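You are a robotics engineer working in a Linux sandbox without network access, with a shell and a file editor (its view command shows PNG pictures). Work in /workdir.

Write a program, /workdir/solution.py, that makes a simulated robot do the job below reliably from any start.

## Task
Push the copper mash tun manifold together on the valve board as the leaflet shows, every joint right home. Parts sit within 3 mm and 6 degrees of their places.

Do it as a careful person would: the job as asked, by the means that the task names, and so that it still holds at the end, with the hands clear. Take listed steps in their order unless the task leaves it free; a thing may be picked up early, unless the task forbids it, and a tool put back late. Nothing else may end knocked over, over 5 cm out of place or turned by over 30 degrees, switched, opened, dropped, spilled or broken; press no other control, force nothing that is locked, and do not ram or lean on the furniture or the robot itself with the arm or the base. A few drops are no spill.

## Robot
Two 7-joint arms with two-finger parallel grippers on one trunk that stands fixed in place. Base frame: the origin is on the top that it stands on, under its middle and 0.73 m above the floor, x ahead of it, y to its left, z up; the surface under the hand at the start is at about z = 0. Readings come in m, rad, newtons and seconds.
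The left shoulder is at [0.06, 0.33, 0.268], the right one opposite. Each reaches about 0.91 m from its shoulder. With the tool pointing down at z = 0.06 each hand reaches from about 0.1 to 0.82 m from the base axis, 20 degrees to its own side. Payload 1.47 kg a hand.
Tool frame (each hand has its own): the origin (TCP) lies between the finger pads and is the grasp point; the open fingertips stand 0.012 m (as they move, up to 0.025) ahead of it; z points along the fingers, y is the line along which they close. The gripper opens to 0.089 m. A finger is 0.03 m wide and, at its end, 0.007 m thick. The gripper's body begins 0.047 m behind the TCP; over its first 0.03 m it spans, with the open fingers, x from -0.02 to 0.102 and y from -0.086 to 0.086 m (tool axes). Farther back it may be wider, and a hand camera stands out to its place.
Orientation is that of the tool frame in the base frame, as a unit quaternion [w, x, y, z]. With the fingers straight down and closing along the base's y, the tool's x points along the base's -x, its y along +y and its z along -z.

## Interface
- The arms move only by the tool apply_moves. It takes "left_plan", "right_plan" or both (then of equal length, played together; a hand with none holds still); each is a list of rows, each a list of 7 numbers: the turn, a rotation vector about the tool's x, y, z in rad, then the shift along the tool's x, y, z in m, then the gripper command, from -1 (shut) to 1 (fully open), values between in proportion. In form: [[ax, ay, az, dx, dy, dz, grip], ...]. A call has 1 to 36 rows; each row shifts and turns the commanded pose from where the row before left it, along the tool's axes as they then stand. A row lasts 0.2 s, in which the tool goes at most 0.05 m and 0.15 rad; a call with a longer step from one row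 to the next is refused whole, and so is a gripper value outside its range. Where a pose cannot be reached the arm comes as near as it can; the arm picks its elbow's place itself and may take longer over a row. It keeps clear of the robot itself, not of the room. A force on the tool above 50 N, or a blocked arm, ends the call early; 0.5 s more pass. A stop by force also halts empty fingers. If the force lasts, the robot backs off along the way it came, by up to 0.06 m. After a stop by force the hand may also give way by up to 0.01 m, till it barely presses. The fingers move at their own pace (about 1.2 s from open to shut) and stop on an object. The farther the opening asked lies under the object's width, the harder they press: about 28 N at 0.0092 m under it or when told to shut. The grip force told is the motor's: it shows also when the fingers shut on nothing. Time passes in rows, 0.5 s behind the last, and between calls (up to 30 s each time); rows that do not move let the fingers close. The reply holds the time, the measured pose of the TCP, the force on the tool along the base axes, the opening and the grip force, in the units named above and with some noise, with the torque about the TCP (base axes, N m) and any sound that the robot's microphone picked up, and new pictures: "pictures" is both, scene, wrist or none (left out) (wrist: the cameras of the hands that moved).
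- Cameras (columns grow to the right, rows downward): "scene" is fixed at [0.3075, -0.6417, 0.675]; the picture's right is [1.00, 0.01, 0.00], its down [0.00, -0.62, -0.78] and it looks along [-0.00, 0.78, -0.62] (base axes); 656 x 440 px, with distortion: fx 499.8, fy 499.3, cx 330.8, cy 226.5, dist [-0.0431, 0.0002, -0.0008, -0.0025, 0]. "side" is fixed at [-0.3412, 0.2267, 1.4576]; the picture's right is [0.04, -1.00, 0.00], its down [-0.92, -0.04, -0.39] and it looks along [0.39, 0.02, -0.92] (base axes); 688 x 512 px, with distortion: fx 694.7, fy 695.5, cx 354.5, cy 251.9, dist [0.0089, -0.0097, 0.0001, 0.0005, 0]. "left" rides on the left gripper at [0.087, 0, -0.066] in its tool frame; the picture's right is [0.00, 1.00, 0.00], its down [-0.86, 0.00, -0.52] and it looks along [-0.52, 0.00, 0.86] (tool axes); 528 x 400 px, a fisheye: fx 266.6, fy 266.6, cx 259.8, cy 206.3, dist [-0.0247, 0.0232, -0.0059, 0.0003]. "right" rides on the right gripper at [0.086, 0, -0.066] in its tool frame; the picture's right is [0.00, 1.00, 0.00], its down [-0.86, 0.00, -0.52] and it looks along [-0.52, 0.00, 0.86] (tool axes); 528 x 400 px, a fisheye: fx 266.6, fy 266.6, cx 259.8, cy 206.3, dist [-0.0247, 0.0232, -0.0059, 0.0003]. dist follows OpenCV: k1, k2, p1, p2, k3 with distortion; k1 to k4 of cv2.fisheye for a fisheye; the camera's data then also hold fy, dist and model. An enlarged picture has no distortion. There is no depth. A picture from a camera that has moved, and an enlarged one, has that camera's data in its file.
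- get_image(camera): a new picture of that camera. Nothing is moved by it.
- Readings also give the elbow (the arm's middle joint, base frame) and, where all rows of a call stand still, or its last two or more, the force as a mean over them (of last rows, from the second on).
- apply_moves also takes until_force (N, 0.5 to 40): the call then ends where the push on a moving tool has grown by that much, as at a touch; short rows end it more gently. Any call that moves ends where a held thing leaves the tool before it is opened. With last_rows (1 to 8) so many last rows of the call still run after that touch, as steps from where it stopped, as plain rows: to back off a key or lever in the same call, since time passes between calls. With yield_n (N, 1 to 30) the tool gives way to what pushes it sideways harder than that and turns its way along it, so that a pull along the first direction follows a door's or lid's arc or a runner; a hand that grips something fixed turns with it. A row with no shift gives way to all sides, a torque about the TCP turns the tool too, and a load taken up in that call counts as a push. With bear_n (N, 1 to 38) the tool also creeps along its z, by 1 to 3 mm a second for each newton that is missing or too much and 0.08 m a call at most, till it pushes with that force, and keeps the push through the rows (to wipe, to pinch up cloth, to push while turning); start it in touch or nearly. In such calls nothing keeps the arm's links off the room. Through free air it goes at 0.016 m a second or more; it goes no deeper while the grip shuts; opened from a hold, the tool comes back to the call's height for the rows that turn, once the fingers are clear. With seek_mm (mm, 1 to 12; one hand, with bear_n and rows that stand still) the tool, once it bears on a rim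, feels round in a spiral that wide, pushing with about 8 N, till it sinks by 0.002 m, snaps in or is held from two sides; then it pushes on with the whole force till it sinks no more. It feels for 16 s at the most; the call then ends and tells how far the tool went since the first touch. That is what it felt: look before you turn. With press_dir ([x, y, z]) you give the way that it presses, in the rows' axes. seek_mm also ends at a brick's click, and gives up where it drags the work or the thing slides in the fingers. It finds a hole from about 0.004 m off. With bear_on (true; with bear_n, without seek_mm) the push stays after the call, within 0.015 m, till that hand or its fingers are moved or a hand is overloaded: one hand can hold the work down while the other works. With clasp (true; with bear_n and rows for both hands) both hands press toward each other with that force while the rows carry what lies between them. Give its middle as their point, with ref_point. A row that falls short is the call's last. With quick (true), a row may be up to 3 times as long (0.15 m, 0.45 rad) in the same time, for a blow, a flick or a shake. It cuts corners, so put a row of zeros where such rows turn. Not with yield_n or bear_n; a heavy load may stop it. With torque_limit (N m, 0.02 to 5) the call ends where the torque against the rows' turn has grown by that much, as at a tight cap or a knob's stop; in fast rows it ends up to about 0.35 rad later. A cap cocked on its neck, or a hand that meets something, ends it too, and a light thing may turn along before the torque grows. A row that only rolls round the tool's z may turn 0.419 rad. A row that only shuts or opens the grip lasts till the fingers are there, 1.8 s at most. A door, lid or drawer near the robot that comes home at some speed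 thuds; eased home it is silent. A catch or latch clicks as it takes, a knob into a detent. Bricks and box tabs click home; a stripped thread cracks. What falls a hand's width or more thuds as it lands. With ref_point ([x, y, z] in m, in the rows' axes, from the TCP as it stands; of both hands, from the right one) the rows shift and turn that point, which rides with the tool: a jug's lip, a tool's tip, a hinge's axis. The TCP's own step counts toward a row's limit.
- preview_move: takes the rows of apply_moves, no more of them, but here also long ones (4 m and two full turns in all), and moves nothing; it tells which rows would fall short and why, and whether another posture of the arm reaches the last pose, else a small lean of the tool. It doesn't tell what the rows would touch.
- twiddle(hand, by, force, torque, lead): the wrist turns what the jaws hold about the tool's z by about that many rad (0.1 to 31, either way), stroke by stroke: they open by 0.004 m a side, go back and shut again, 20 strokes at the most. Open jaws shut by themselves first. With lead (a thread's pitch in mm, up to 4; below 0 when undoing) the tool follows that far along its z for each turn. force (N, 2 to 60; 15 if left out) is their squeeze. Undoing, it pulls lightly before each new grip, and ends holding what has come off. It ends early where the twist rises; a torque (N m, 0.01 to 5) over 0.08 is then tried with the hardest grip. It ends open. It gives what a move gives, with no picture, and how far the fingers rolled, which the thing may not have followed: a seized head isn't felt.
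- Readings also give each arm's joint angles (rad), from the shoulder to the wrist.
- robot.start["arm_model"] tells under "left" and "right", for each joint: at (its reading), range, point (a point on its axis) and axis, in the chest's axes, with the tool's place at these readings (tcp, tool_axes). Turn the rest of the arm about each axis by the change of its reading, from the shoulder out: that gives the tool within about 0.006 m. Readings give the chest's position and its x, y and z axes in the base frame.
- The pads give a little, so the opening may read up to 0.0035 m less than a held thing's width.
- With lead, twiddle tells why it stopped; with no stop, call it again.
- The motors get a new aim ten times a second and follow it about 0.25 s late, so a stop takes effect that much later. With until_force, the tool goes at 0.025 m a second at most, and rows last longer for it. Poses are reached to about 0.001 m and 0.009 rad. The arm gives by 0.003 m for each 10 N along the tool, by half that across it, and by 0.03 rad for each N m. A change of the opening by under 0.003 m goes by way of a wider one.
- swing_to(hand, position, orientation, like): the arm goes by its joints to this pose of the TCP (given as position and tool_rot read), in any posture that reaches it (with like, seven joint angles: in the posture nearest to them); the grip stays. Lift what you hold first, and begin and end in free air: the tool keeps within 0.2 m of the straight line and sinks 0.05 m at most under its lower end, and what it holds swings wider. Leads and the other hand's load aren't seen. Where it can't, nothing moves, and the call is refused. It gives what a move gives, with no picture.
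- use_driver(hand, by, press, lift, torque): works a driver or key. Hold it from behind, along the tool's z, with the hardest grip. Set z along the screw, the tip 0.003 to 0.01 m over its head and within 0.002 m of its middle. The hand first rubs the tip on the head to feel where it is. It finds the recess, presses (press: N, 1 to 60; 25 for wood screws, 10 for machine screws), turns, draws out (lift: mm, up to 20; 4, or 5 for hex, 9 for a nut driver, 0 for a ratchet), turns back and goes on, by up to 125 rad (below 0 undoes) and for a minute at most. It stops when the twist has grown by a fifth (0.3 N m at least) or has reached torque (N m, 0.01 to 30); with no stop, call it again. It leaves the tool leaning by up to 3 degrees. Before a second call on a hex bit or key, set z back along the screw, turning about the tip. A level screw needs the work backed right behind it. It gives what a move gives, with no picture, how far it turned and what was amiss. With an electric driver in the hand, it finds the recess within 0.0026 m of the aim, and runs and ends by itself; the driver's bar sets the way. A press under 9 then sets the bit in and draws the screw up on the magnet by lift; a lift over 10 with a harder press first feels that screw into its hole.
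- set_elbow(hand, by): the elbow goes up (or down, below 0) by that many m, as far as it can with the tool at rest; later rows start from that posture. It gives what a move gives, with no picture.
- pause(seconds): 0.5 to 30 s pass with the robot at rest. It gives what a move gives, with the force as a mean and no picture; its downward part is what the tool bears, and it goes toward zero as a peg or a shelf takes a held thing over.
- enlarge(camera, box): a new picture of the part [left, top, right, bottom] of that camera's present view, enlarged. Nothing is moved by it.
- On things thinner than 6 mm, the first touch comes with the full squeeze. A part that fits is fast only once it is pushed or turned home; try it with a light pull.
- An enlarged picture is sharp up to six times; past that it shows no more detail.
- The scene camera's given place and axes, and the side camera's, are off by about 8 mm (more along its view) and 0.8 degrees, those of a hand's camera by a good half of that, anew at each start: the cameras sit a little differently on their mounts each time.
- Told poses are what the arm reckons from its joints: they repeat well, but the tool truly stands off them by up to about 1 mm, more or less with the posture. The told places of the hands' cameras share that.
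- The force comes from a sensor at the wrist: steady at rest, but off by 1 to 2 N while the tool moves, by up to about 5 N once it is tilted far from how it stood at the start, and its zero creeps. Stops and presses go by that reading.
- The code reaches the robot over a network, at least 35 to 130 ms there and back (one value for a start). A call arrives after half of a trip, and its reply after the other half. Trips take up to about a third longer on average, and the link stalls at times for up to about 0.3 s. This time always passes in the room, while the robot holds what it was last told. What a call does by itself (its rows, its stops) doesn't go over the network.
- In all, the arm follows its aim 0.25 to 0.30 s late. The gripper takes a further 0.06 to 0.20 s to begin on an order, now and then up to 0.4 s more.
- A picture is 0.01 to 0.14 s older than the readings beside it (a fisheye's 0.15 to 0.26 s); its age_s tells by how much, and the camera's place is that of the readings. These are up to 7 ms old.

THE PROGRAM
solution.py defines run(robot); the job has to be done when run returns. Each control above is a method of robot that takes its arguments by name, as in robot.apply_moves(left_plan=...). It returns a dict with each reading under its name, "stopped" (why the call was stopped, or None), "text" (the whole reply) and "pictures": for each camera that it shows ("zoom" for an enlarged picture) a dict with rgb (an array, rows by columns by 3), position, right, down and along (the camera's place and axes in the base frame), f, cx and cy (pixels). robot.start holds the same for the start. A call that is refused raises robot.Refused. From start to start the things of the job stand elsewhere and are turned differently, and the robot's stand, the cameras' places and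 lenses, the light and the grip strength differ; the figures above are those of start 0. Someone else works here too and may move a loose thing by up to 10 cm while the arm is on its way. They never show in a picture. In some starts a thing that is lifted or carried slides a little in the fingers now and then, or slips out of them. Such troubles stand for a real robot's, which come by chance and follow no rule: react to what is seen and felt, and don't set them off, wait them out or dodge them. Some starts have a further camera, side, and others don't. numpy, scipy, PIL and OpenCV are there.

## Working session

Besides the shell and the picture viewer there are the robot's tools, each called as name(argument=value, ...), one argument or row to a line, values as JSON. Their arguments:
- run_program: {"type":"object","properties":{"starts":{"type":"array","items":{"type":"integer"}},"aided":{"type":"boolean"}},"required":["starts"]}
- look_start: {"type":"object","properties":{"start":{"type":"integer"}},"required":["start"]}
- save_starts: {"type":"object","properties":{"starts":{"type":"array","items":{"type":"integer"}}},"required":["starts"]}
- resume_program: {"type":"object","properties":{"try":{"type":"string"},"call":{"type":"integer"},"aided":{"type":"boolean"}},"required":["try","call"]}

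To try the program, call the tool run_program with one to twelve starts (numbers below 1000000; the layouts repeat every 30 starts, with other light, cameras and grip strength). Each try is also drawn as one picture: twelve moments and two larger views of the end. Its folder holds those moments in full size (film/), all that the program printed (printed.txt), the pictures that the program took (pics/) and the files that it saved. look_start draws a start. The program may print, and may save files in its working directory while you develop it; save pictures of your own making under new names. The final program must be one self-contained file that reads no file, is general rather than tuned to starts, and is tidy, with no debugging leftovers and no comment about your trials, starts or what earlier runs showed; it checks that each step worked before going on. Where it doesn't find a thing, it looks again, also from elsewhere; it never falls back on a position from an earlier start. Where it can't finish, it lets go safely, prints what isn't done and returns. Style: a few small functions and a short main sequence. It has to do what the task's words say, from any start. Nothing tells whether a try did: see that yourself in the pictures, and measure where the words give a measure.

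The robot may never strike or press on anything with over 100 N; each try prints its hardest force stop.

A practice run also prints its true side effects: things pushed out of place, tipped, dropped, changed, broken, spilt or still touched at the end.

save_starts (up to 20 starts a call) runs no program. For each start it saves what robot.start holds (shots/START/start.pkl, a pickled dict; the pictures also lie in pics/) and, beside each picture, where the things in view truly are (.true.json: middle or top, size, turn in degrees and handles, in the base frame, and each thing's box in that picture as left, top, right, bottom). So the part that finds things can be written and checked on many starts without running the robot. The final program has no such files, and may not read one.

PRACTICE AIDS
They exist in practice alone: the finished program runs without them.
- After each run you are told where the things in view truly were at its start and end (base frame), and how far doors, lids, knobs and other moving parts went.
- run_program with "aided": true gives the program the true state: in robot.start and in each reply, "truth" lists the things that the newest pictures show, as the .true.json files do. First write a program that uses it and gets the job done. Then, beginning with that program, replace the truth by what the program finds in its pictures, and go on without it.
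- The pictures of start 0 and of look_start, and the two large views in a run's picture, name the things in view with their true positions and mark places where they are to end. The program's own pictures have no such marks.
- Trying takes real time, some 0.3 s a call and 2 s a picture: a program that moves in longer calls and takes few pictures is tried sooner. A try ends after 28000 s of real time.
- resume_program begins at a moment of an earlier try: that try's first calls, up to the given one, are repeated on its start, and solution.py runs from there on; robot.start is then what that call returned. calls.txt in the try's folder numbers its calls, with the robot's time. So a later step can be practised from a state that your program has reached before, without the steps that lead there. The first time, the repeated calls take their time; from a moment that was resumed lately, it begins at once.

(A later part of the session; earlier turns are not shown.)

```bash
cd /workdir && wc -l src/*.py dev/*.py && cat src/00_head.py src/10_geometry.py src/15_shapes.py src/20_camera.py
```

```text
    27 src/00_head.py
    68 src/10_geometry.py
   121 src/15_shapes.py
    94 src/20_camera.py
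   195 src/30_fit.py
   161 src/40_arm.py
   189 src/50_bench.py
   158 src/60_grip.py
   114 src/70_join.py
    36 dev/ba.py
    43 dev/c1.py
    90 dev/dbg.py
    33 dev/e1.py
    26 dev/e10.py
    31 dev/e11.py
     9 dev/e12.py
    19 dev/e13.py
    30 dev/e2.py
    19 dev/e3.py
     9 dev/e4.py
    17 dev/e5.py
    19 dev/e6.py
    21 dev/e7.py
    19 dev/e8.py
    55 dev/e9.py
    28 dev/geo.py
    35 dev/kin.py
    52 dev/lib0.py
    57 dev/lib1.py
    10 dev/m1.py
    21 dev/m2.py
    14 dev/mont.py
    31 dev/off.py
    30 dev/p1.py
    14 dev/t1.py
    16 dev/t10.py
    18 dev/t11.py
    12 dev/t2.py
    14 dev/t3.py
    14 dev/t4.py
    14 dev/t5.py
    13 dev/t6.py
    29 dev/t7.py
    27 dev/t8.py
    20 dev/t9.py
     6 dev/truth.py
  2078 total
"""Assemble the copper mash tun manifold on its valve board, in the leaflet's order.

The hand cameras find the board and the parts by fitting their shapes to edges. Each part is first
laid flat on the board, gripped afresh, measured against its joint and pushed home.
"""
from collections import namedtuple
from contextlib import suppress
from functools import cached_property
from itertools import product

import cv2
import numpy as np
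from numpy.linalg import inv, norm
from scipy.spatial import ConvexHull
from scipy.spatial.transform import Rotation

PIPE, SOCKET, WAIST = 0.011, 0.0133, 0.0124     # outer radii
SHOULDER, LEG = 0.014, 0.0308                   # from a fitting's middle to its sockets and their mouths
DEPTH = 0.0161                                  # of a joint that is home
AXIS = 0.0135                                   # height of the manifold's axes over the board
PITCH = 0.075                                   # between two branches
BOARD_TOP = 0.0175
FULL_OPENING = 0.089
HOVER = 0.155                                   # height of the TCP between two places
ELBOW_ROOM = 0.75                               # to either side of the board; a wall may stand beyond
X, Y, UP = np.eye(3)


# ---------------------------------------------------------------- geometry

def turn(vector):
    """Rotation matrix of a rotation vector."""
    return cv2.Rodrigues(np.asarray(vector, float))[0]


def angles(rotation):
    """Rotation vector of a rotation matrix."""
    return Rotation.from_matrix(rotation).as_rotvec()


def pose(place=(0, 0, 0), rotation=np.eye(3)):
    T = np.eye(4)
    T[:3, :3], T[:3, 3] = rotation, place
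    return T


def flat(x=0.0, y=0.0, z=0.0, yaw=0.0):
    return pose((x, y, z), turn(yaw * UP))


def hand_pose(place, heading, lean=0.0):
    """Fingers down, closing level, camera toward the heading; a positive lean lifts the camera."""
    return pose(place, turn(heading * UP) @ turn(np.pi * X) @ turn(lean * Y))


def shifted(T, by):
    return pose(T[:3, 3] + by, T[:3, :3])


def at_height(T, z):
    return shifted(T, (z - T[2, 3]) * UP)


def between(A, B, share):
    twist = angles(B[:3, :3] @ A[:3, :3].T)
    return pose(A[:3, 3] + share * (B[:3, 3] - A[:3, 3]), turn(share * twist) @ A[:3, :3])


def placed(T, points):
    return np.asarray(points, float) @ T[:3, :3].T + T[:3, 3]


def heading_of(T):
    return np.arctan2(T[1, 0], T[0, 0])


def apart(A, B):
    return norm(A[:3, 3] - B[:3, 3])


def angle_between(A, B):
    return norm(angles(A[:3, :3].T @ B[:3, :3]))


def unit(vectors):
    return vectors / (norm(vectors, axis=-1, keepdims=True) + 1e-12)


def grid(*ranges):
    return np.stack(np.meshgrid(*ranges, indexing='ij'), -1).reshape(-1, len(ranges)).astype(float)


def circle(count):
    return np.arange(count) * 2 * np.pi / count


# ---------------------------------------------------------------- shapes
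# A shape is a list of convex solids, each given by its corner points. A part's x axis points
# toward the joint that it is pushed onto; the board's points along the main line to the valve.

def ring(middle, axis, radius):
    side, around = unit(np.cross(axis, UP + 1e-6 * Y)), circle(24)[:, None]
    return middle + radius * (np.cos(around) * side + np.sin(around) * np.cross(side, axis))


def tube(axis, start, end, radius):
    return np.vstack([ring(at * axis, axis, radius) for at in (start, end)])


BEND = np.vstack([ring(SHOULDER * (1 - np.array([np.sin(a), np.cos(a), 1])), np.cos(a) * X - np.sin(a) * Y, WAIST)
                  for a in circle(24)[:7]])
PARTS = {
    'tee': [tube(axis, SHOULDER, LEG, SOCKET) for axis in (X, -X, Y)]
    + [tube(X, -SHOULDER, SHOULDER, WAIST), tube(Y, 0, SHOULDER, WAIST)],
    'elbow': [tube(X, SHOULDER, LEG, SOCKET), tube(Y, SHOULDER, LEG, SOCKET), BEND],
    'short pipe': [tube(X, -0.0228, 0.0228, PIPE)],
    'drilled pipe': [tube(X, -0.0748, 0.0748, PIPE)],
    'stop end': [tube(X, -0.007, 0.0108, SOCKET), tube(X, -0.0108, -0.007, WAIST)],
}
FITTINGS = ('tee', 'elbow')
SHEET_TOP = np.array([0.15, 0, 0.26])
SHAPES = {
    **PARTS,
    'board': [grid((-0.249, 0.1398), (-0.0318, 0.191), (-1e-4, 0))],
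    'slab': [grid((-0.249, 0.1398), (-0.0318, 0.191), (-0.1, 0))],
    'strip': [grid((-0.246, 0.021), (0.1017, 0.1138), (-0.01, 0.0025))],
    'stub': [tube(X, LEG - DEPTH, 0.047, PIPE)],
    'valve': [grid((0.052, 0.137), (-0.025, 0.025), (0, 0.033)), tube(X, 0.043, 0.052, 0.016) + AXIS * UP,
              grid((0.073, 0.094), (-0.013, 0.067), (0.03, 0.04))],
    'leaflet': [np.vstack([grid((0, 0.17), (-0.212, 0.212), (0,)), grid((0, 0.02), (-0.212, 0.212), (0,)) + SHEET_TOP])],
    'arm base': [tube(UP, 0, 0.008, 0.063), tube(UP, 0, 0.2, 0.048), tube(UP, 0.17, 0.33, 0.07)],
    'trunk': [tube(UP, 0, 0.09, 0.052), grid((-0.2, 0.01), (-0.04, 0.04), (0, 0.8))],
    'table': [grid((-2, 2), (-2, 2), (-1, 0))],
    'wall': [grid((0, 1), (-2, 2), (0, 2))],
}
FACES = {kind: [np.unique(ConvexHull(solid).equations.round(6), axis=0) for solid in solids]
         for kind, solids in SHAPES.items()}
CORNERS = {kind: np.vstack(solids) for kind, solids in SHAPES.items()}
RADIUS = {kind: CORNERS[kind][:, 2].max() for kind in PARTS}
SPAN = {kind: norm(corners, axis=1).max() for kind, corners in CORNERS.items()}


class Thing:
    def __init__(self, kind, T):
        self.kind, self.T = kind, T

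    @property
    def place(self):
        return self.T[:3, 3]

    @property
    def tilt(self):
        """How far a part is from lying flat."""
        return np.arccos(min(abs(self.T[2, 2]), 1)) if self.kind in FITTINGS else np.arcsin(min(abs(self.T[2, 0]), 1))

    def solids(self):
        return [placed(self.T, solid) for solid in SHAPES[self.kind]]

    def right_side_up(self):
        """Of the poses that a part's symmetry makes alike, take the one whose z points upward."""
        x, y, z = self.T[:3, :3].T
        if self.kind not in FITTINGS:
            y = unit(np.cross(UP + 1e-6 * Y, x))
        elif z[2] < 0:
            x, y = (-x, y) if self.kind == 'tee' else (y, x)
        self.T = pose(self.place, np.column_stack([x, y, np.cross(x, y)]))


def solids_of(things):
    return [solid for thing in things for solid in thing.solids()]


def room(balls, things):
    """The least distance of balls (rows of x, y, z, radius) from the things."""
    least = 0.03
    for thing in things:
        local = (balls[:, :3] - thing.place) @ thing.T[:3, :3]
        near = norm(local, axis=1) - balls[:, 3] < SPAN[thing.kind] + least
        for faces in FACES[thing.kind] if near.any() else ():
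            least = min(least, np.min((local[near] @ faces[:, :3].T + faces[:, 3]).max(1) - balls[near, 3]))
    return least


def fingertip(opening):
    """How far the fingertips stand ahead of the TCP."""
    return 0.025 - 0.013 * (max(opening - 0.018, 0) / 0.071) ** 2


def hand_solids(opening):
    """Fingers, knuckles and body in the tool's frame, as they hide things from the hand's camera."""
    y, z = opening / 2, fingertip(opening)
    finger = np.vstack([grid((-0.015, 0.015), (y, y + 0.007), (z,)),
                        grid((-0.015, 0.015), (y, y + 0.013), (z - 0.015, z - 0.05))])
    knuckle = np.vstack([grid((-0.014, 0.014), (y - 0.004, y + 0.02), (z - 0.045,)),
                         grid((-0.01, 0.01), (0.02, y + 0.042), (-0.055, -0.075)),
                         grid((-0.01, 0.01), (0.02, 0.055), (-0.105,))])
    body = np.vstack([grid((-0.021, 0.021), (-0.05, 0.05), (-0.062,)), grid((-0.036, 0.036), (-0.05, 0.05), (-0.11,))])
    return [finger, finger * (1, -1, 1), knuckle, knuckle * (1, -1, 1), body]


def hand_balls(T, opening):
    """Balls that fill the fingers, the gripper, its camera and the wrist at a pose."""
    y, z, across = opening / 2, fingertip(opening), np.linspace(-0.015, 0.015, 7)
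    side = np.vstack([grid(across, (y, y + 0.007), (z, z - 0.005, z - 0.01, z - 0.015), (0,)),
                      grid(across, (y, y + 0.013), (z - 0.02, z - 0.03, z - 0.04), (0,)),
                      (0, y + 0.008, z - 0.055, 0.016), (0, y + 0.026, -0.065, 0.017), (0, 0.03, -0.095, 0.028)])
    balls = np.vstack([side, side * (1, -1, 1, 1), (0.087, 0, -0.066, 0.02), (0.06, 0, -0.09, 0.018),
                       (-0.03, 0, -0.105, 0.027), grid((0,), (0,), (-0.11, -0.15, -0.2, -0.25), (0.046,))])
    return np.column_stack([placed(T, balls[:, :3]), balls[:, 3]])


def part_balls(kind, T):
    corners = np.vstack([CORNERS[kind][::3], [solid.mean(0) for solid in SHAPES[kind]]])
    points = placed(T, np.vstack([corners * (share, 1, 1) for share in (1, 0.75, 0.5, 0.25, 0)]))
    return np.column_stack([points, np.zeros(len(points))])

# ---------------------------------------------------------------- pictures

class View:
    """One picture with its camera's geometry, corrected by how the camera truly sits on its mount."""

    def __init__(self, picture, mount, hand=()):
        axes = np.column_stack([picture['right'], picture['down'], picture['along']])
        self.told = pose(picture['position'], Rotation.from_matrix(axes).as_matrix())
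        self.rgb, self.focal, self.hand = picture['rgb'], picture['f'], list(hand)
        self.middle = np.array([picture['cx'], picture['cy']])
        self.bend = np.r_[picture['dist'][::-1], 1] if picture.get('model') == 'fisheye' else None
        self.correct(mount)

    def correct(self, mount):
        T = self.told @ pose(mount[:3], turn(mount[3:]))
        self.eye, self.axes = T[:3, 3], T[:3, :3]

    def pixels(self, points):
        seen = (points - self.eye) @ self.axes
        if self.bend is None:
            return self.middle + self.focal * seen[..., :2] / np.maximum(seen[..., 2:], 1e-3)
        angle = np.arctan2(norm(seen[..., :2], axis=-1, keepdims=True), seen[..., 2:])
        return self.middle + self.focal * unit(seen[..., :2]) * angle * np.polyval(self.bend, angle ** 2)

    def sample(self, image, points, outside=0):
        """The image's values at a 2-D array of points in space."""
        return cv2.remap(image, self.pixels(points).astype(np.float32), None, cv2.INTER_LINEAR,
                         borderValue=(outside,) * 4)

    @cached_property
    def logs(self):
        return np.log(np.maximum(cv2.GaussianBlur(self.rgb.astype(np.float32), (0, 0), 0.9) - 10, 4))

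    @cached_property
    def redness(self):
        """log(red / green): highest on copper, middling on wood, lowest on the table; blind to shadows."""
        return self.logs[..., 0] - self.logs[..., 1]

    @cached_property
    def brightness(self):
        return cv2.GaussianBlur(self.rgb.astype(np.float32) @ np.float32([0.3, 0.59, 0.11]), (0, 0), 0.6)

    @cached_property
    def blind(self):
        """Mask of the pixels that tell nothing: the hand's own fingers and the picture's rim."""
        dark = cv2.dilate((self.rgb.max(2) < 4).astype(np.uint8), np.ones((15, 15), np.uint8))
        fingers = cv2.dilate(self.cover(self.hand), np.ones((7, 7), np.uint8))
        return np.pad((fingers | dark * (self.bend is not None))[4:-4, 4:-4], 4, constant_values=1)

    def cover(self, solids):
        """Mask of the pixels that the solids cover."""
        mask = np.zeros(self.rgb.shape[:2], np.uint8)
        for solid in solids:
            hull = cv2.convexHull(np.clip(16 * self.pixels(solid), -1e5, 1e5).astype(np.int32))
            cv2.fillConvexPoly(mask, hull, 1, shift=4)
        return mask

    def outline(self, solids, others, spacing):
        """Points on the silhouette of the solids that no solid hides, with their outward image normals."""
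        points, normals = [], []
        for solid in solids:
            corners = solid[cv2.convexHull(self.pixels(solid).astype(np.float32), returnPoints=False).ravel()]
            sides = np.roll(corners, -1, 0) - corners
            ends = np.cumsum(norm(sides, axis=1))
            along = np.arange(spacing / 2, ends[-1], spacing)
            side = np.searchsorted(ends, along)
            points.append(corners[side] + sides[side] + unit(sides[side]) * (along - ends[side])[:, None])
            tangent = self.pixels(points[-1] + 1e-4 * unit(sides[side])) - self.pixels(points[-1])
            normals.append(unit(tangent)[:, ::-1] * (1, -1))
        points, normals = np.vstack(points), np.vstack(normals)
        x, y = np.round(self.pixels(points) + 2.5 * normals).astype(int).T
        hidden = self.cover(solids + others) | self.blind
        free = hidden[np.clip(y, 0, len(hidden) - 1), np.clip(x, 0, hidden.shape[1] - 1)] == 0
        return points[free], normals[free]

    def edges(self, points, normals, reach, copper):
        """Across each outline point the likeliest edge: its pixel and how clear it is, from 0 to 1.

        Colour tells the edge of copper from that of a shadow, but only brightness is sharp.
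        """
        count = int(max(2, reach * self.focal / norm(points.mean(0) - self.eye))) + 4
        offsets = np.arange(-count, count + 1.0)
        spots = (self.pixels(points)[:, None] + normals[:, None] * offsets[:, None]).astype(np.float32)
        light, red = (cv2.remap(image, spots, None, cv2.INTER_LINEAR, borderMode=cv2.BORDER_REPLICATE)
                      for image in (self.brightness, self.redness))
        dimming = (light[:, 2:-4] - light[:, 4:-2]) / (light[:, :-6] + light[:, 6:] + 20)
        paling = np.clip((red[:, :-6] - red[:, 6:] - 0.03) / 0.1, 0, None)
        score = np.tanh(0.6 * paling) * (abs(dimming) + 0.012) if copper else dimming
        near = 1 - 0.5 * (offsets[4:-4] / offsets[-4]) ** 2
        rows, best = np.arange(len(score)), np.argmax(np.cbrt(score[:, 1:-1]) * near, 1) + 1
        before, top, after = (score[rows, best + i] for i in (-1, 0, 1))
        fine = np.clip(0.5 * (after - before) / np.maximum(2 * top - before - after, 1e-6), -1, 1)
        return spots[rows, best + 3] + normals * fine[:, None], np.clip(paling[rows, best] if copper else top / 0.06, 0, 1)
```

```bash
cd /workdir && cat src/30_fit.py
```

```text
# ---------------------------------------------------------------- fitting shapes to pictures

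PLANAR, SPATIAL = (1e-2, 1e-2, 1e-6, 1e-6, 1e-6, 1e-1), (1e-2, 1e-2, 3e-3, 3e-2, 3e-2, 1e-1)


def nudged(T, change):
    return pose(T[:3, 3] + change[:3], turn(change[3:6]) @ T[:3, :3])


def refine(thing, views, freedom, others=(), reaches=(4, 3, 2, 1.2, 0.8), mount=None):
    """Slide a thing onto the edges in the views, and the camera's mount too where one is given.

    Tells for each view how many metres of the outline lie on an edge, and how many are in sight.
    """
    board = thing.kind == 'board'
    spacing = 0.005 if board else 0.0012
    others = solids_of(other for other in others if apart(other.T, thing.T) < SPAN[other.kind] + SPAN[thing.kind] + 0.02)
    slack = np.r_[freedom, () if mount is None else (1e-2,) * 3 + (2e-2,) * 3]
    for reach in np.array(reaches) / 1000:
        slopes, misses, heights, owner = [np.zeros((0, len(slack)))], [()], [()], [()]
        for number, view in enumerate(views):
            points, normals = view.outline(thing.solids(), others, spacing)
            if board:
                facing = np.sum((view.pixels(points - (0, 0, 0.005)) - view.pixels(points)) * normals, 1) < 0
                points, normals = points[facing], normals[facing]
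            if len(points) < 5:
                continue
            found, height = view.edges(points, normals, reach, copper=not board)
            metric = normals * norm(points - view.eye, axis=1, keepdims=True) / view.focal
            motions = [np.broadcast_to(axis, points.shape) for axis in np.eye(3)]
            motions += [np.cross(axis, points - thing.T[:3, 3]) for axis in np.eye(3)]
            motions += [-axis for axis in view.axes.T] + [np.cross(points - view.eye, axis) for axis in view.axes.T]
            here = view.pixels(points)
            slopes.append(np.column_stack([np.sum((view.pixels(points + 1e-5 * motion) - here) * metric, 1) / 1e-5
                                           for motion in motions[:len(slack)]]))
            misses.append(np.sum((found - here) * metric, 1))
            heights.append(height)
            owner.append([number] * len(points))
        J, miss, height, owner = (np.concatenate(each) for each in (slopes, misses, heights, owner))
        change = np.zeros(len(slack))
        for width in (1, 0.5, 0.25):
            weight = height / (1 + ((miss - J @ change) / (width * reach)) ** 2) ** 2 / 1e-6
            change = np.linalg.solve(J.T * weight @ J + np.diag(slack ** -2), J.T * weight @ miss)
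        thing.T = nudged(thing.T, change)
        if mount is not None:
            mount += change[6:]
            for view in views:
                view.correct(mount)
    good = height * np.exp(-((miss - J @ change) / 0.0007) ** 2)
    return spacing * np.array([[good[owner == i].sum(), np.sum(owner == i)] for i in range(len(views))])


def confirmed(thing, view, others, freedom=PLANAR, reaches=(4, 3, 2, 1.2, 0.8)):
    """Move a thing onto its outline in a view, unless the view does not bear it out."""
    trial = Thing(thing.kind, thing.T)
    good, seen = refine(trial, [view], freedom, [other for other in others if other is not thing], reaches)[0]
    if good > max(0.55 * seen, 0.025):
        thing.T = trial.T
    return thing.T is trial.T


def plane(middle, half_x, half_y, cell):
    """A level sheet of points round a middle; rows run along x."""
    xs, ys = (np.arange(-round(half / cell), round(half / cell) + 1) * cell for half in (half_x, half_y))
    return (grid(xs, ys, [0]) + middle).reshape(len(xs), len(ys), 3)


def disc(width):
    return cv2.getStructuringElement(cv2.MORPH_ELLIPSE, (int(width) // 2 * 2 + 1,) * 2)


def colours(view, sheet):
    """Redness and yellowness on a sheet of points, both counted from the table's grey, and where they are known."""
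    logs, known = view.sample(view.logs, sheet), view.sample(view.blind, sheet, 1) == 0
    red, yellow = logs[..., 0] - logs[..., 1], logs[..., 1] - logs[..., 2]
    grey = known & (yellow <= np.percentile(yellow[known], 35)) if known.any() else ~known
    return red - np.median(red[grey]), yellow - np.median(yellow[grey]), known


def copper(view, sheet, others):
    """From 1 where a small red thing stands out from its ground to -1 where none does; 0 where hidden."""
    cell = sheet[1, 0, 0] - sheet[0, 0, 0]
    red, known = view.sample(view.redness, sheet), view.sample(view.blind, sheet, 1) == 0
    taken = cv2.dilate(view.sample(view.cover(solids_of(others)), sheet), disc(0.006 / cell)) > 0
    red = cv2.morphologyEx(np.where(known & ~taken, red, -1).astype(np.float32), cv2.MORPH_CLOSE, disc(0.008 / cell))
    ground = cv2.morphologyEx(np.where(known & ~taken, red, 2).astype(np.float32), cv2.MORPH_ERODE, disc(0.05 / cell))
    ground = cv2.dilate(np.where(ground < 2, ground, -1), disc(0.05 / cell))
    return np.clip((red - ground - 0.16) / 0.05, -1, 1) * (known & ~taken)


def search(kind, rotations, views, maps, sheet, allowed=True):
    """For each rotation the shape at its best place on the maps and the share of it that matches; best first."""
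    middle, cell = sheet.mean((0, 1)), sheet[1, 0, 0] - sheet[0, 0, 0]
    half, results = int(1.2 * SPAN[kind] / cell) + 3, []
    for R in rotations:
        solids, match, area = [solid @ R.T for solid in SHAPES[kind]], 0, 0
        for view, evidence in zip(views, maps):
            ray, stencil = middle - view.eye, np.zeros((2 * half + 1,) * 2, np.float32)
            for solid in solids:
                corners = (solid[:, :2] - np.outer(solid[:, 2], ray[:2] / ray[2])) / cell + half
                cv2.fillConvexPoly(stencil, cv2.convexHull((16 * corners[:, ::-1]).astype(np.int32)), 1, shift=4)
            match += cv2.filter2D(evidence, -1, 2 * stencil - cv2.dilate(stencil, disc(5)), borderType=cv2.BORDER_CONSTANT)
            area += stencil.sum()
        best = np.unravel_index((match * allowed).argmax(), match.shape)
        results.append((match[best], match[best] / area, Thing(kind, pose(sheet[best], R))))
    return [result[1:] for result in sorted(results, key=lambda result: -result[0])]


def rests(kind, odd):
    """Rotations in which a part may be met: lying flat or, if odd, leaning and standing."""
    if kind == 'drilled pipe':
        return [] if odd else [turn(yaw * UP) for yaw in circle(90)[:45]]
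    hinges = [turn(a * UP) @ X for a in circle(8)] if kind in FITTINGS else [Y, -Y]
    tips = [turn(angle * hinge) for hinge in hinges for angle in circle(12)[1:4]] if odd else [np.eye(3)]
    return [turn(yaw * UP) @ tip for tip in tips for yaw in circle(18 if odd else 24)]


def recognise(views, point, reach, others):
    """The part near a point whose outline the pictures bear out best, or None."""
    sheet = plane(point, reach + 0.09, reach + 0.09, 0.002)
    maps, allowed = [copper(view, sheet, others) for view in views], norm(sheet - point, axis=2) < reach
    if np.sum(allowed & (sum(maps) > 0)) < 10:
        return None
    best, merit, share = None, 0.01, 0
    for odd, kind in product((False, True), PARTS):
        if odd and share > 0.8:
            break
        for match, part in search(kind, rests(kind, odd), views, maps, sheet, allowed)[:6]:
            good, seen = refine(part, views, SPATIAL, others).sum(0) if match > 0.45 else (0, 0)
            balls = part_balls(kind, part.T)
            if 2.3 * good - 1.3 * seen > merit and -0.012 < balls[:, 2].min() < 0.04 and room(balls, others) > -0.006:
                best, merit, share = part, 2.3 * good - 1.3 * seen, good / seen
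    if best:
        best.right_side_up()
        best.quality = share
    return best


def copper_spots(view, others):
    """Middles and lengths of the copper-coloured patches under the camera that nothing known explains."""
    sheet = plane((0.33, view.eye[1], 0.017), 0.39, 0.33, 0.002)
    red = colours(view, sheet)[0]
    mask = cv2.morphologyEx((copper(view, sheet, others) > 0).astype(np.uint8), cv2.MORPH_OPEN, disc(5))
    count, labels = cv2.connectedComponents(mask)
    spots = []
    for patch in (labels == i for i in range(1, count)):
        low, high = sheet[patch].min(0), sheet[patch].max(0)
        if patch.sum() > 60 and np.percentile(red[patch], 80) > 0.45 and abs((low + high)[1] / 2 - view.eye[1]) < 0.23:
            spots.append(((low + high) / 2, norm(high - low)))
    return sorted(spots, key=lambda spot: -spot[1])


def vanished(part, view):
    """Whether the camera has a clear sight of a part's place and there is no copper in it."""
    mask = view.cover(part.solids()) > 0
    if abs(part.place[1] - view.eye[1]) > 0.17 or not mask.any() or view.blind[mask].any():
        return False
    return np.percentile(view.redness[mask], 70) - np.percentile(view.redness[view.blind == 0], 15) < 0.45


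def find_board(views):
    """The pale yellow board; its red valve handle tells which way round it lies."""
    sheet = plane((0.33, 0, BOARD_TOP), 0.33, 0.75, 0.005)
    seen = [colours(view, sheet) for view in views]
    wood = sum(np.where((yellow > 0.15) & (red < 0.24), 1, -1) * known for red, yellow, known in seen)
    spins = [turn(yaw * UP) for yaw in circle(120)[:60]]
    match, board = search('board', spins, views[:1], [np.clip(wood, -1, 1).astype(np.float32)], sheet)[0]
    if match < 0.45:
        return None
    handle = plane((0.084, 0.03, 0.04), 0.02, 0.03, 0.004)
    ways = [board.T, board.T @ flat(*2 * CORNERS['board'].mean(0)[:2], 0, np.pi)]
    board.T = max(ways, key=lambda T: max(np.percentile(view.sample(view.redness, placed(T, handle)), 90) for view in views))
    return board


def find_leaflet(views, near):
    """The white sheet that leans on its stand behind a point, by the fall of light across its border."""
    def border(margin):
        foot = grid((-margin / 0.3,), np.linspace(-0.2, 0.2, 12))
        sides = grid(np.linspace(0.05, 0.9, 10), (-0.211 - margin, 0.211 + margin))
        return np.vstack([foot, sides]) @ [SHEET_TOP, Y]

    best = np.array([near[0] + 0.2, near[1], 0])
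    for step, count in ((0.016, 8), (0.005, 3)):
        steps = np.arange(-count, count + 1) * step
        trials = [flat(x, y, 0, yaw) for x, y, yaw in best + grid(steps, steps, 4 * steps[abs(steps) < 0.06])]
        inner, outer = (np.array([placed(T, border(margin)) for T in trials]) for margin in (-0.7 * step, 0.7 * step))
        score = 0
        for view in views:
            known = (view.sample(view.blind, inner, 1) | view.sample(view.blind, outer, 1)) == 0
            score += np.sum(known * np.clip((view.sample(view.logs, inner) - view.sample(view.logs, outer))[..., 2], -0.2, 0.4), 1)
        T = trials[np.argmax(score)]
        best = np.array([*T[:2, 3], heading_of(T)])
    return Thing('leaflet', T)
```

```bash
cd /workdir && cat src/40_arm.py src/50_bench.py
```

```text
# ---------------------------------------------------------------- arms

class Trouble(Exception):
    """A step did not work; the caller looks again and tries another way."""


class Arm:
    """One arm: its kinematics, its last readings, its motions and its hand camera."""

    def __init__(self, robot, name):
        model, chest = robot.start['arm_model'][name], np.array(robot.start['chest position'])
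        self.robot, self.name, self.mount, self.grip = robot, name, np.zeros(6), 1.0
        self.rest, self.limits = np.array(model['at']), np.array(model['range'])
        self.pivots, self.spindles = np.array(model['point']) + chest, np.array(model['axis'])
        self.tool = pose(np.array(model['tcp']) + chest, np.array(model['tool_axes']).T)
        self.base, self.side = self.pivots[0] * (1, 1, 0), np.sign(self.pivots[0, 1])
        self.read(robot.start)
        self.aim, self.still, self.midline, self.cargo, self.width = self.now, True, 0.0, None, 0.0
        self.fisheye = View(robot.start['pictures'][name], self.mount)
        self.lens = inv(self.now) @ self.fisheye.told

    def read(self, reply):
        w, x, y, z = reply[self.name + '_tool_rot']
        self.now = pose(reply[self.name + '_position'], Rotation.from_quat([x, y, z, w]).as_matrix())
        self.joints = np.array(reply[self.name + '_joint angles'])
        self.force, self.gap = np.array(reply[self.name + '_ft_force']), reply[self.name + '_finger_gap']
        return reply

    def distance(self, point):
        return norm((point - self.base)[:2])

    def forward(self, joints):
        R, t = np.eye(3), np.zeros(3)
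        pivots, spindles = np.empty((7, 3)), np.empty((7, 3))
        for i in range(7):
            pivots[i], spindles[i] = R @ self.pivots[i] + t, R @ self.spindles[i]
            R = R @ turn(self.spindles[i] * (joints[i] - self.rest[i]))
            t = pivots[i] - R @ self.pivots[i]
        return pose(t, R) @ self.tool, pivots, spindles

    def solve(self, T, joints):
        """Joint angles for a pose, near the given ones and with the same swivel; None if out of reach."""
        joints = np.array(joints, float)
        for _ in range(20):
            now, pivots, spindles = self.forward(joints)
            miss = np.r_[T[:3, 3] - now[:3, 3], 0.3 * cv2.Rodrigues(T[:3, :3] @ now[:3, :3].T)[0].ravel()]
            if np.abs(miss).max() < 5e-4:
                joints[6] = (joints[6] + np.pi) % (2 * np.pi) - np.pi
                spare = np.minimum(joints - self.limits[:, 0], self.limits[:, 1] - joints)
                tucked = abs(pivots[3, 1] - self.midline) < max(ELBOW_ROOM - 0.15, abs(self.base[1] - self.midline) + 0.01)
                return joints if spare.min() > 0.09 and spare[6] > 0.2 and joints[3] > 0.75 and tucked else None
            J = np.vstack([np.cross(spindles, now[:3, 3] - pivots).T, 0.3 * spindles.T])
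            J[:, 2] = 0
            step = J.T @ np.linalg.solve(J @ J.T + 1e-4 * np.eye(6), miss)
            joints += step / max(1, np.abs(step).max() / 0.5)
        return None

    def posture(self, *poses):
        """An elbow-up posture for the first pose from which the others are reached too, or None."""
        wrist = placed(poses[0], -0.25 * UP) - self.pivots[0]
        if not 0.1 < norm(wrist) < 0.8:
            return None
        azimuth, sense = np.arctan2(wrist[1], wrist[0]), np.sign(self.spindles[0, 2])
        roll = (sense * (azimuth - heading_of(poses[0])) + np.pi) % (2 * np.pi) - np.pi
        path = [np.array([sense * azimuth, 0.3, 0, 2.1, 0, 0.7, roll])]
        for T in poses:
            path.append(self.solve(T, path[-1]))
            if path[-1] is None or (len(path) > 2 and np.abs(path[-1] - path[-2]).max() > 1.2):
                return None
        return path[1]

    def route(self, *poses):
        """Closely spaced poses that swings through the given ones pass, or None."""
        path, joints = [], self.joints
        for T in poses:
            goal = self.posture(T)
            if goal is None:
                return None
            count = int(np.abs(goal - joints).max() / 0.13) + 1
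            path += [self.forward(joints + (goal - joints) * (i + 1) / count)[0] for i in range(count)]
            joints = goal
        return path

    def rows(self, poses, step):
        rows, last = [], self.aim
        for T in poses:
            twist, shift = angles(last[:3, :3].T @ T[:3, :3]), last[:3, :3].T @ (T[:3, 3] - last[:3, 3])
            count = int(max(1, np.ceil(norm(shift) / step), np.ceil(norm(twist) / min(0.148, 40 * step))))
            rows += [[*(twist / count), *(turn(twist * i / count).T @ shift / count), self.grip] for i in range(count)]
            last = T
        return np.array(rows).tolist()

    def move(self, *poses, step=0.048, **options):
        """Straight moves through the poses. Tells whether they were ended early."""
        rows, self.still = self.rows(poses, step), False
        for i in range(0, len(rows), 36):
            if self.read(self.robot.apply_moves(**{self.name + '_plan': rows[i:i + 36]}, **options))['stopped']:
                self.aim = self.now
                return True
        self.aim = between(poses[-1], self.now, 0.3)
        return False

    def creep(self, *poses, step=0.002, **options):
        """A slow move, reckoned from the measured pose so that what the arm lags is made good."""
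        self.aim = self.now
        return self.move(*poses, step=step, **options)

    def swing(self, T):
        """Go by the joints; this also clears whatever the commanded pose has run ahead."""
        x, y, z, w = Rotation.from_matrix(T[:3, :3]).as_quat()
        joints = self.posture(T)
        try:
            self.read(self.robot.swing_to(hand=self.name, position=T[:3, 3].tolist(), orientation=[w, x, y, z],
                                          like=(self.joints if joints is None else joints).tolist()))
        except self.robot.Refused:
            return False
        self.aim, self.still = self.now, False
        return self.is_at(T)

    def is_at(self, T):
        return apart(self.now, T) < 0.005 and angle_between(self.now, T) < 0.04

    def jaws(self, width):
        self.grip = float(np.clip(2 * width / FULL_OPENING - 1, -1, 1))
        self.read(self.robot.apply_moves(**{self.name + '_plan': [[0.0] * 6 + [self.grip]]}))

    def holds(self):
        return -0.0045 < self.gap - self.width < 0.003

    def carried(self):
        return [Thing(self.cargo.kind, self.now @ self.cargo.T)] if self.cargo else []

    def let_go(self):
        self.cargo, self.aim = None, self.now
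        self.jaws(max(self.gap, self.width) + 0.008)

    def settle(self):
        """Pictures are older than the readings, so the arm has to have stood still for a moment."""
        if not self.still:
            self.read(self.robot.pause(seconds=0.5))
        self.still = True

    def view(self, picture):
        return View(picture, self.mount, [placed(self.now, solid) for solid in hand_solids(self.gap)])

    def look(self):
        self.settle()
        return self.view(self.robot.get_image(camera=self.name)['pictures'][self.name])

    def zoom(self, point, size):
        """An enlargement of the hand camera's view, about so many metres wide around a point."""
        self.settle()
        whole = self.fisheye
        whole.told = self.now @ self.lens
        whole.correct(self.mount)
        half = np.clip(0.5 * size * whole.focal / norm(point - whole.eye), 44, 190)
        middle = np.clip(whole.pixels(point), half, np.array(whole.rgb.shape[1::-1]) - half)
        box = np.r_[middle - half, middle + half].astype(int).tolist()
        return self.view(self.robot.enlarge(camera=self.name, box=box)['pictures']['zoom'])


# ---------------------------------------------------------------- the bench

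Step = namedtuple('Step', 'kind seat host')
STEPS = [Step(kind, flat(-PITCH * i / 2, 0, AXIS), i - 1) for i, kind in enumerate(['tee', 'short pipe'] * 3 + ['elbow'])]
STEPS += [Step('drilled pipe', flat(-PITCH * i, 0.0895, AXIS, -np.pi / 2), 2 * i) for i in range(4)]
STEPS += [Step('stop end', flat(-PITCH * i, 0.159, AXIS, -np.pi / 2), 7 + i) for i in range(4)]


class Bench:
    """What is known of the room, and the moves through free air that keep clear of it."""

    def __init__(self, robot):
        self.both = self.arms = [Arm(robot, 'left'), Arm(robot, 'right')]
        self.board, self.leaflet, self.loose, self.fitted, self.misses = None, None, [], {}, []

    def on_board(self, kind, z=0.0):
        return Thing(kind, self.board.T @ flat(z=z))

    def centre(self):
        return placed(self.board.T, CORNERS['board'].mean(0))

    def in_sight(self, *without):
        """The known things that can hide a part or pass for one."""
        things = [self.leaflet, self.on_board('valve'), self.on_board('stub', AXIS), *self.loose, *self.fitted.values()]
        return [thing for thing in things if thing not in without]

    def furniture(self):
        """The tall things. Nothing is known of the room behind the farthest thing that was seen."""
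        things = [Thing('trunk', pose()), *(Thing('arm base', pose(arm.base)) for arm in self.both)]
        if self.board:
            back = max([self.leaflet.place[0] + 0.2] + [part.place[0] + 0.09 for part in self.loose])
            things += [self.leaflet, Thing('wall', flat(back))]
            things += [Thing('wall', flat(0, self.centre()[1] + side * ELBOW_ROOM, 0, side * np.pi / 2)) for side in (1, -1)]
        return things

    def obstacles(self, *without):
        return self.furniture() + self.in_sight(self.leaflet, *without) + [self.on_board('slab'), self.on_board('strip')]

    def clearance(self, arm, T, things):
        balls = hand_balls(T, arm.gap)
        if arm.cargo:
            balls = np.vstack([balls, part_balls(arm.cargo.kind, T @ arm.cargo.T)])
        return room(balls, things)

    def travel(self, arm, goal):
        """Bring a hand to a pose in free air, after the other one has made room."""
        self.park(self.both[arm is self.both[0]])
        self.fly(arm, goal)

    def park(self, arm):
        berth = hand_pose((0.42, arm.base[1], 0.74), 0, 1.3)
        if apart(arm.now, berth) > 0.02:
            self.fly(arm, berth)

    def fly(self, arm, goal):
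        if arm.now[2, 3] < min(HOVER, goal[2, 3]) - 0.01:
            arm.move(at_height(arm.aim, min(HOVER, goal[2, 3])))
        if arm.is_at(goal):
            return
        things, ends = self.furniture() + [Thing('table', flat(z=0.09))], [arm.now, goal]
        margin = min(0.02, *(self.clearance(arm, T, things) - 0.004 for T in ends))
        middle = at_height(between(*ends, 0.5), max(arm.now[2, 3], goal[2, 3]) + 0.03)
        gates = [hand_pose((0.33, T[1, 3], z), heading_of(S)) for z, T, S in product((0.2, 0.36), ends, ends)]
        for detour in [[], [middle]] + [[gate] for gate in gates] + [[at_height(T, 0.36) for T in ends]]:
            path = arm.route(*detour, goal)
            if path and all(self.clearance(arm, T, things) > margin for T in path):
                if all(arm.swing(T) for T in detour + [goal]):
                    return
                if arm.cargo and not arm.holds():
                    break
        raise Trouble(f'the {arm.name} hand cannot get there')

    def station(self, eye, heading, arms):
        """Put a hand's camera at a place, looking down. Gives the arm, or None if it cannot be done."""
        for arm, swerve, lean in product(arms, (0, 0.5, -0.5), (0.27, 0.55, 0)):
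            T = hand_pose((0, 0, 0), heading(arm) + swerve, lean)
            T = shifted(T, eye - (T @ arm.lens)[:3, 3])
            if arm.posture(T) is not None and self.clearance(arm, T, self.furniture()) > 0.025:
                with suppress(Trouble):
                    self.travel(arm, T)
                    return arm
        return None

    def find_board(self):
        """Find the board and the leaflet from high up. Only arms that stand near the board take part in the work."""
        for x, y in ((0.36, 0.2), (0.3, 0.3), (0.38, 0.1)):
            views = [arm.look() for arm in self.both
                     if self.station((x, arm.side * y, 0.45), lambda arm: -arm.side * np.pi / 2, [arm])]
            board = find_board(views) if views else None
            if board:
                refine(board, views, PLANAR, reaches=(12, 10, 8))
                self.move_board(board)
                self.leaflet = find_leaflet(views, self.centre())
                for arm in self.both:
                    arm.midline = self.centre()[1]
                near, far = sorted(self.both, key=lambda arm: arm.distance(self.centre()))
                self.arms = [near, far] if abs(far.base[1] - far.midline) < ELBOW_ROOM - 0.21 else [near]
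                return
        raise Trouble('the valve board is not in sight')

    def move_board(self, board):
        for part in self.fitted.values():
            part.T = board.T @ inv(self.board.T) @ part.T
        self.board = board

    def track_board(self, arm):
        """The board lies loose, so its place is checked before each use."""
        board, others = Thing('board', self.board.T), self.in_sight() + arm.carried()
        good, seen = refine(board, [arm.look()], PLANAR, others, (6, 4, 3, 2, 1.5, 1.2))[0]
        if good < 0.35 * seen:
            raise Trouble('the board is no longer where it was')
        self.move_board(board)

    def calibrate(self, arm):
        """Learn how a hand's camera sits on its mount, from the board's edges as the hand turns over two places."""
        views, centre = [], self.centre()
        toward = np.copysign(1, arm.base[1] - centre[1])
        for along, z in ((0.12, 0.14), (-0.1 if arm is self.arms[0] else 0.04, 0.25)):
            place = np.array([centre[0] - 0.01, centre[1] + toward * along, z])
            azimuth = np.arctan2(*(place - arm.base)[1::-1])
            for swerve in np.array([-2.35, -0.8, 0.8, 2.35]) * (-1 if views else 1):
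                with suppress(Trouble):
                    self.travel(arm, hand_pose(place, azimuth + swerve))
                    views.append(arm.look())
        if len(views) < 4:
            raise Trouble(f'the {arm.name} camera cannot be checked against the board')
        refine(self.board, views, PLANAR, self.in_sight(), (12, 10, 8, 6, 4, 3, 2, 2, 1.5, 1.5), arm.mount)

    def scan(self, x, y):
        """Bring the list of loose parts up to date for a band across the table."""
        arms = self.arms if abs(y - self.arms[0].base[1]) < 0.5 else self.arms[::-1]
        arm = self.station(np.array([x, y, 0.4]), lambda arm: np.copysign(np.pi / 2, y - arm.base[1]), arms)
        if not arm:
            return
        view = arm.look()
        self.loose = [part for part in self.loose if not vanished(part, view)]
        for middle, length in copper_spots(view, self.in_sight()):
            close = arm.zoom(middle, length + 0.07)
            while len(self.loose) < 20 and (part := recognise([close], middle, 0.01 + length / 2, self.in_sight())):
                self.loose.append(part)

    def survey(self, x=0.33, shift=0.0):
        for offset in (0.5, 0.3, 0.1, -0.1, -0.3, -0.5):
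            self.scan(x, self.centre()[1] + self.arms[0].side * offset + shift)

    def hover_over(self, point):
        """Bring a hand to where its camera has a close look at a point; gives the arm and a second such pose."""
        options = []
        for arm, heading, lean in product(self.arms, circle(12), (0, 0.3, 0.6, 0.9)):
            T = hand_pose(point, heading, lean)
            T = T @ flat(z=(HOVER - point[2]) / T[2, 2])
            strain = max(0.25 - arm.distance(T[:3, 3]), arm.distance(T[:3, 3]) - 0.55, 0)
            options.append((lean + 0.05 * angle_between(arm.now, T) + 6 * strain + 0.4 * (arm is not self.arms[0]), arm, T))
        for _, arm, T in sorted(options, key=lambda option: option[0]):
            for second in (T @ flat(y=0.06), T @ flat(y=-0.06)):
                if all(self.clearance(arm, S, self.furniture()) > 0.025 for S in (T, second)) and arm.posture(T, second) is not None:
                    with suppress(Trouble):
                        self.travel(arm, T)
                        return arm, second
        raise Trouble('no camera gets near enough')

    def examine(self, part):
        """Recognise a loose part afresh from two close views; where it has gone, look round for it."""
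        arm, second = self.hover_over(part.place)
        size = 2 * SPAN[part.kind] + 0.05
        views = [arm.zoom(part.place, size)]
        arm.move(second)
        views.append(arm.zoom(part.place, size))
        self.loose.remove(part)
        found = recognise(views, at_height(part.T, np.clip(part.place[2], 0.014, 0.04))[:3, 3], 0.035, self.in_sight())
        if found:
            self.loose.append(found)
        if not found or found.kind != part.kind:
            self.scan(0.33, part.place[1])
            raise Trouble(f'the {part.kind} is no longer where it was')
        if self.lies_ready(found):
            found.T = flat(*found.place[:2], BOARD_TOP + RADIUS[found.kind], heading_of(found.T))
            refine(found, views, PLANAR, self.in_sight(found), (1.5, 1, 0.8))
        return found

    def lies_ready(self, part):
        """Whether a part lies flat on the board, off the strip."""
        x, y, z = placed(inv(self.board.T), part.place) - (0, 0, RADIUS[part.kind])
        low, high = CORNERS['board'].min(0), CORNERS['board'].max(0)
        level = part.tilt < 0.0025 / SPAN[part.kind] + 0.01 and abs(z) < 0.003
        flat_out = flat(*part.place[:2], BOARD_TOP + RADIUS[part.kind], heading_of(part.T))
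        clear = room(part_balls(part.kind, flat_out), [self.on_board('strip')]) > 0
        return level and clear and low[0] < x < high[0] and low[1] < y < high[1]
```

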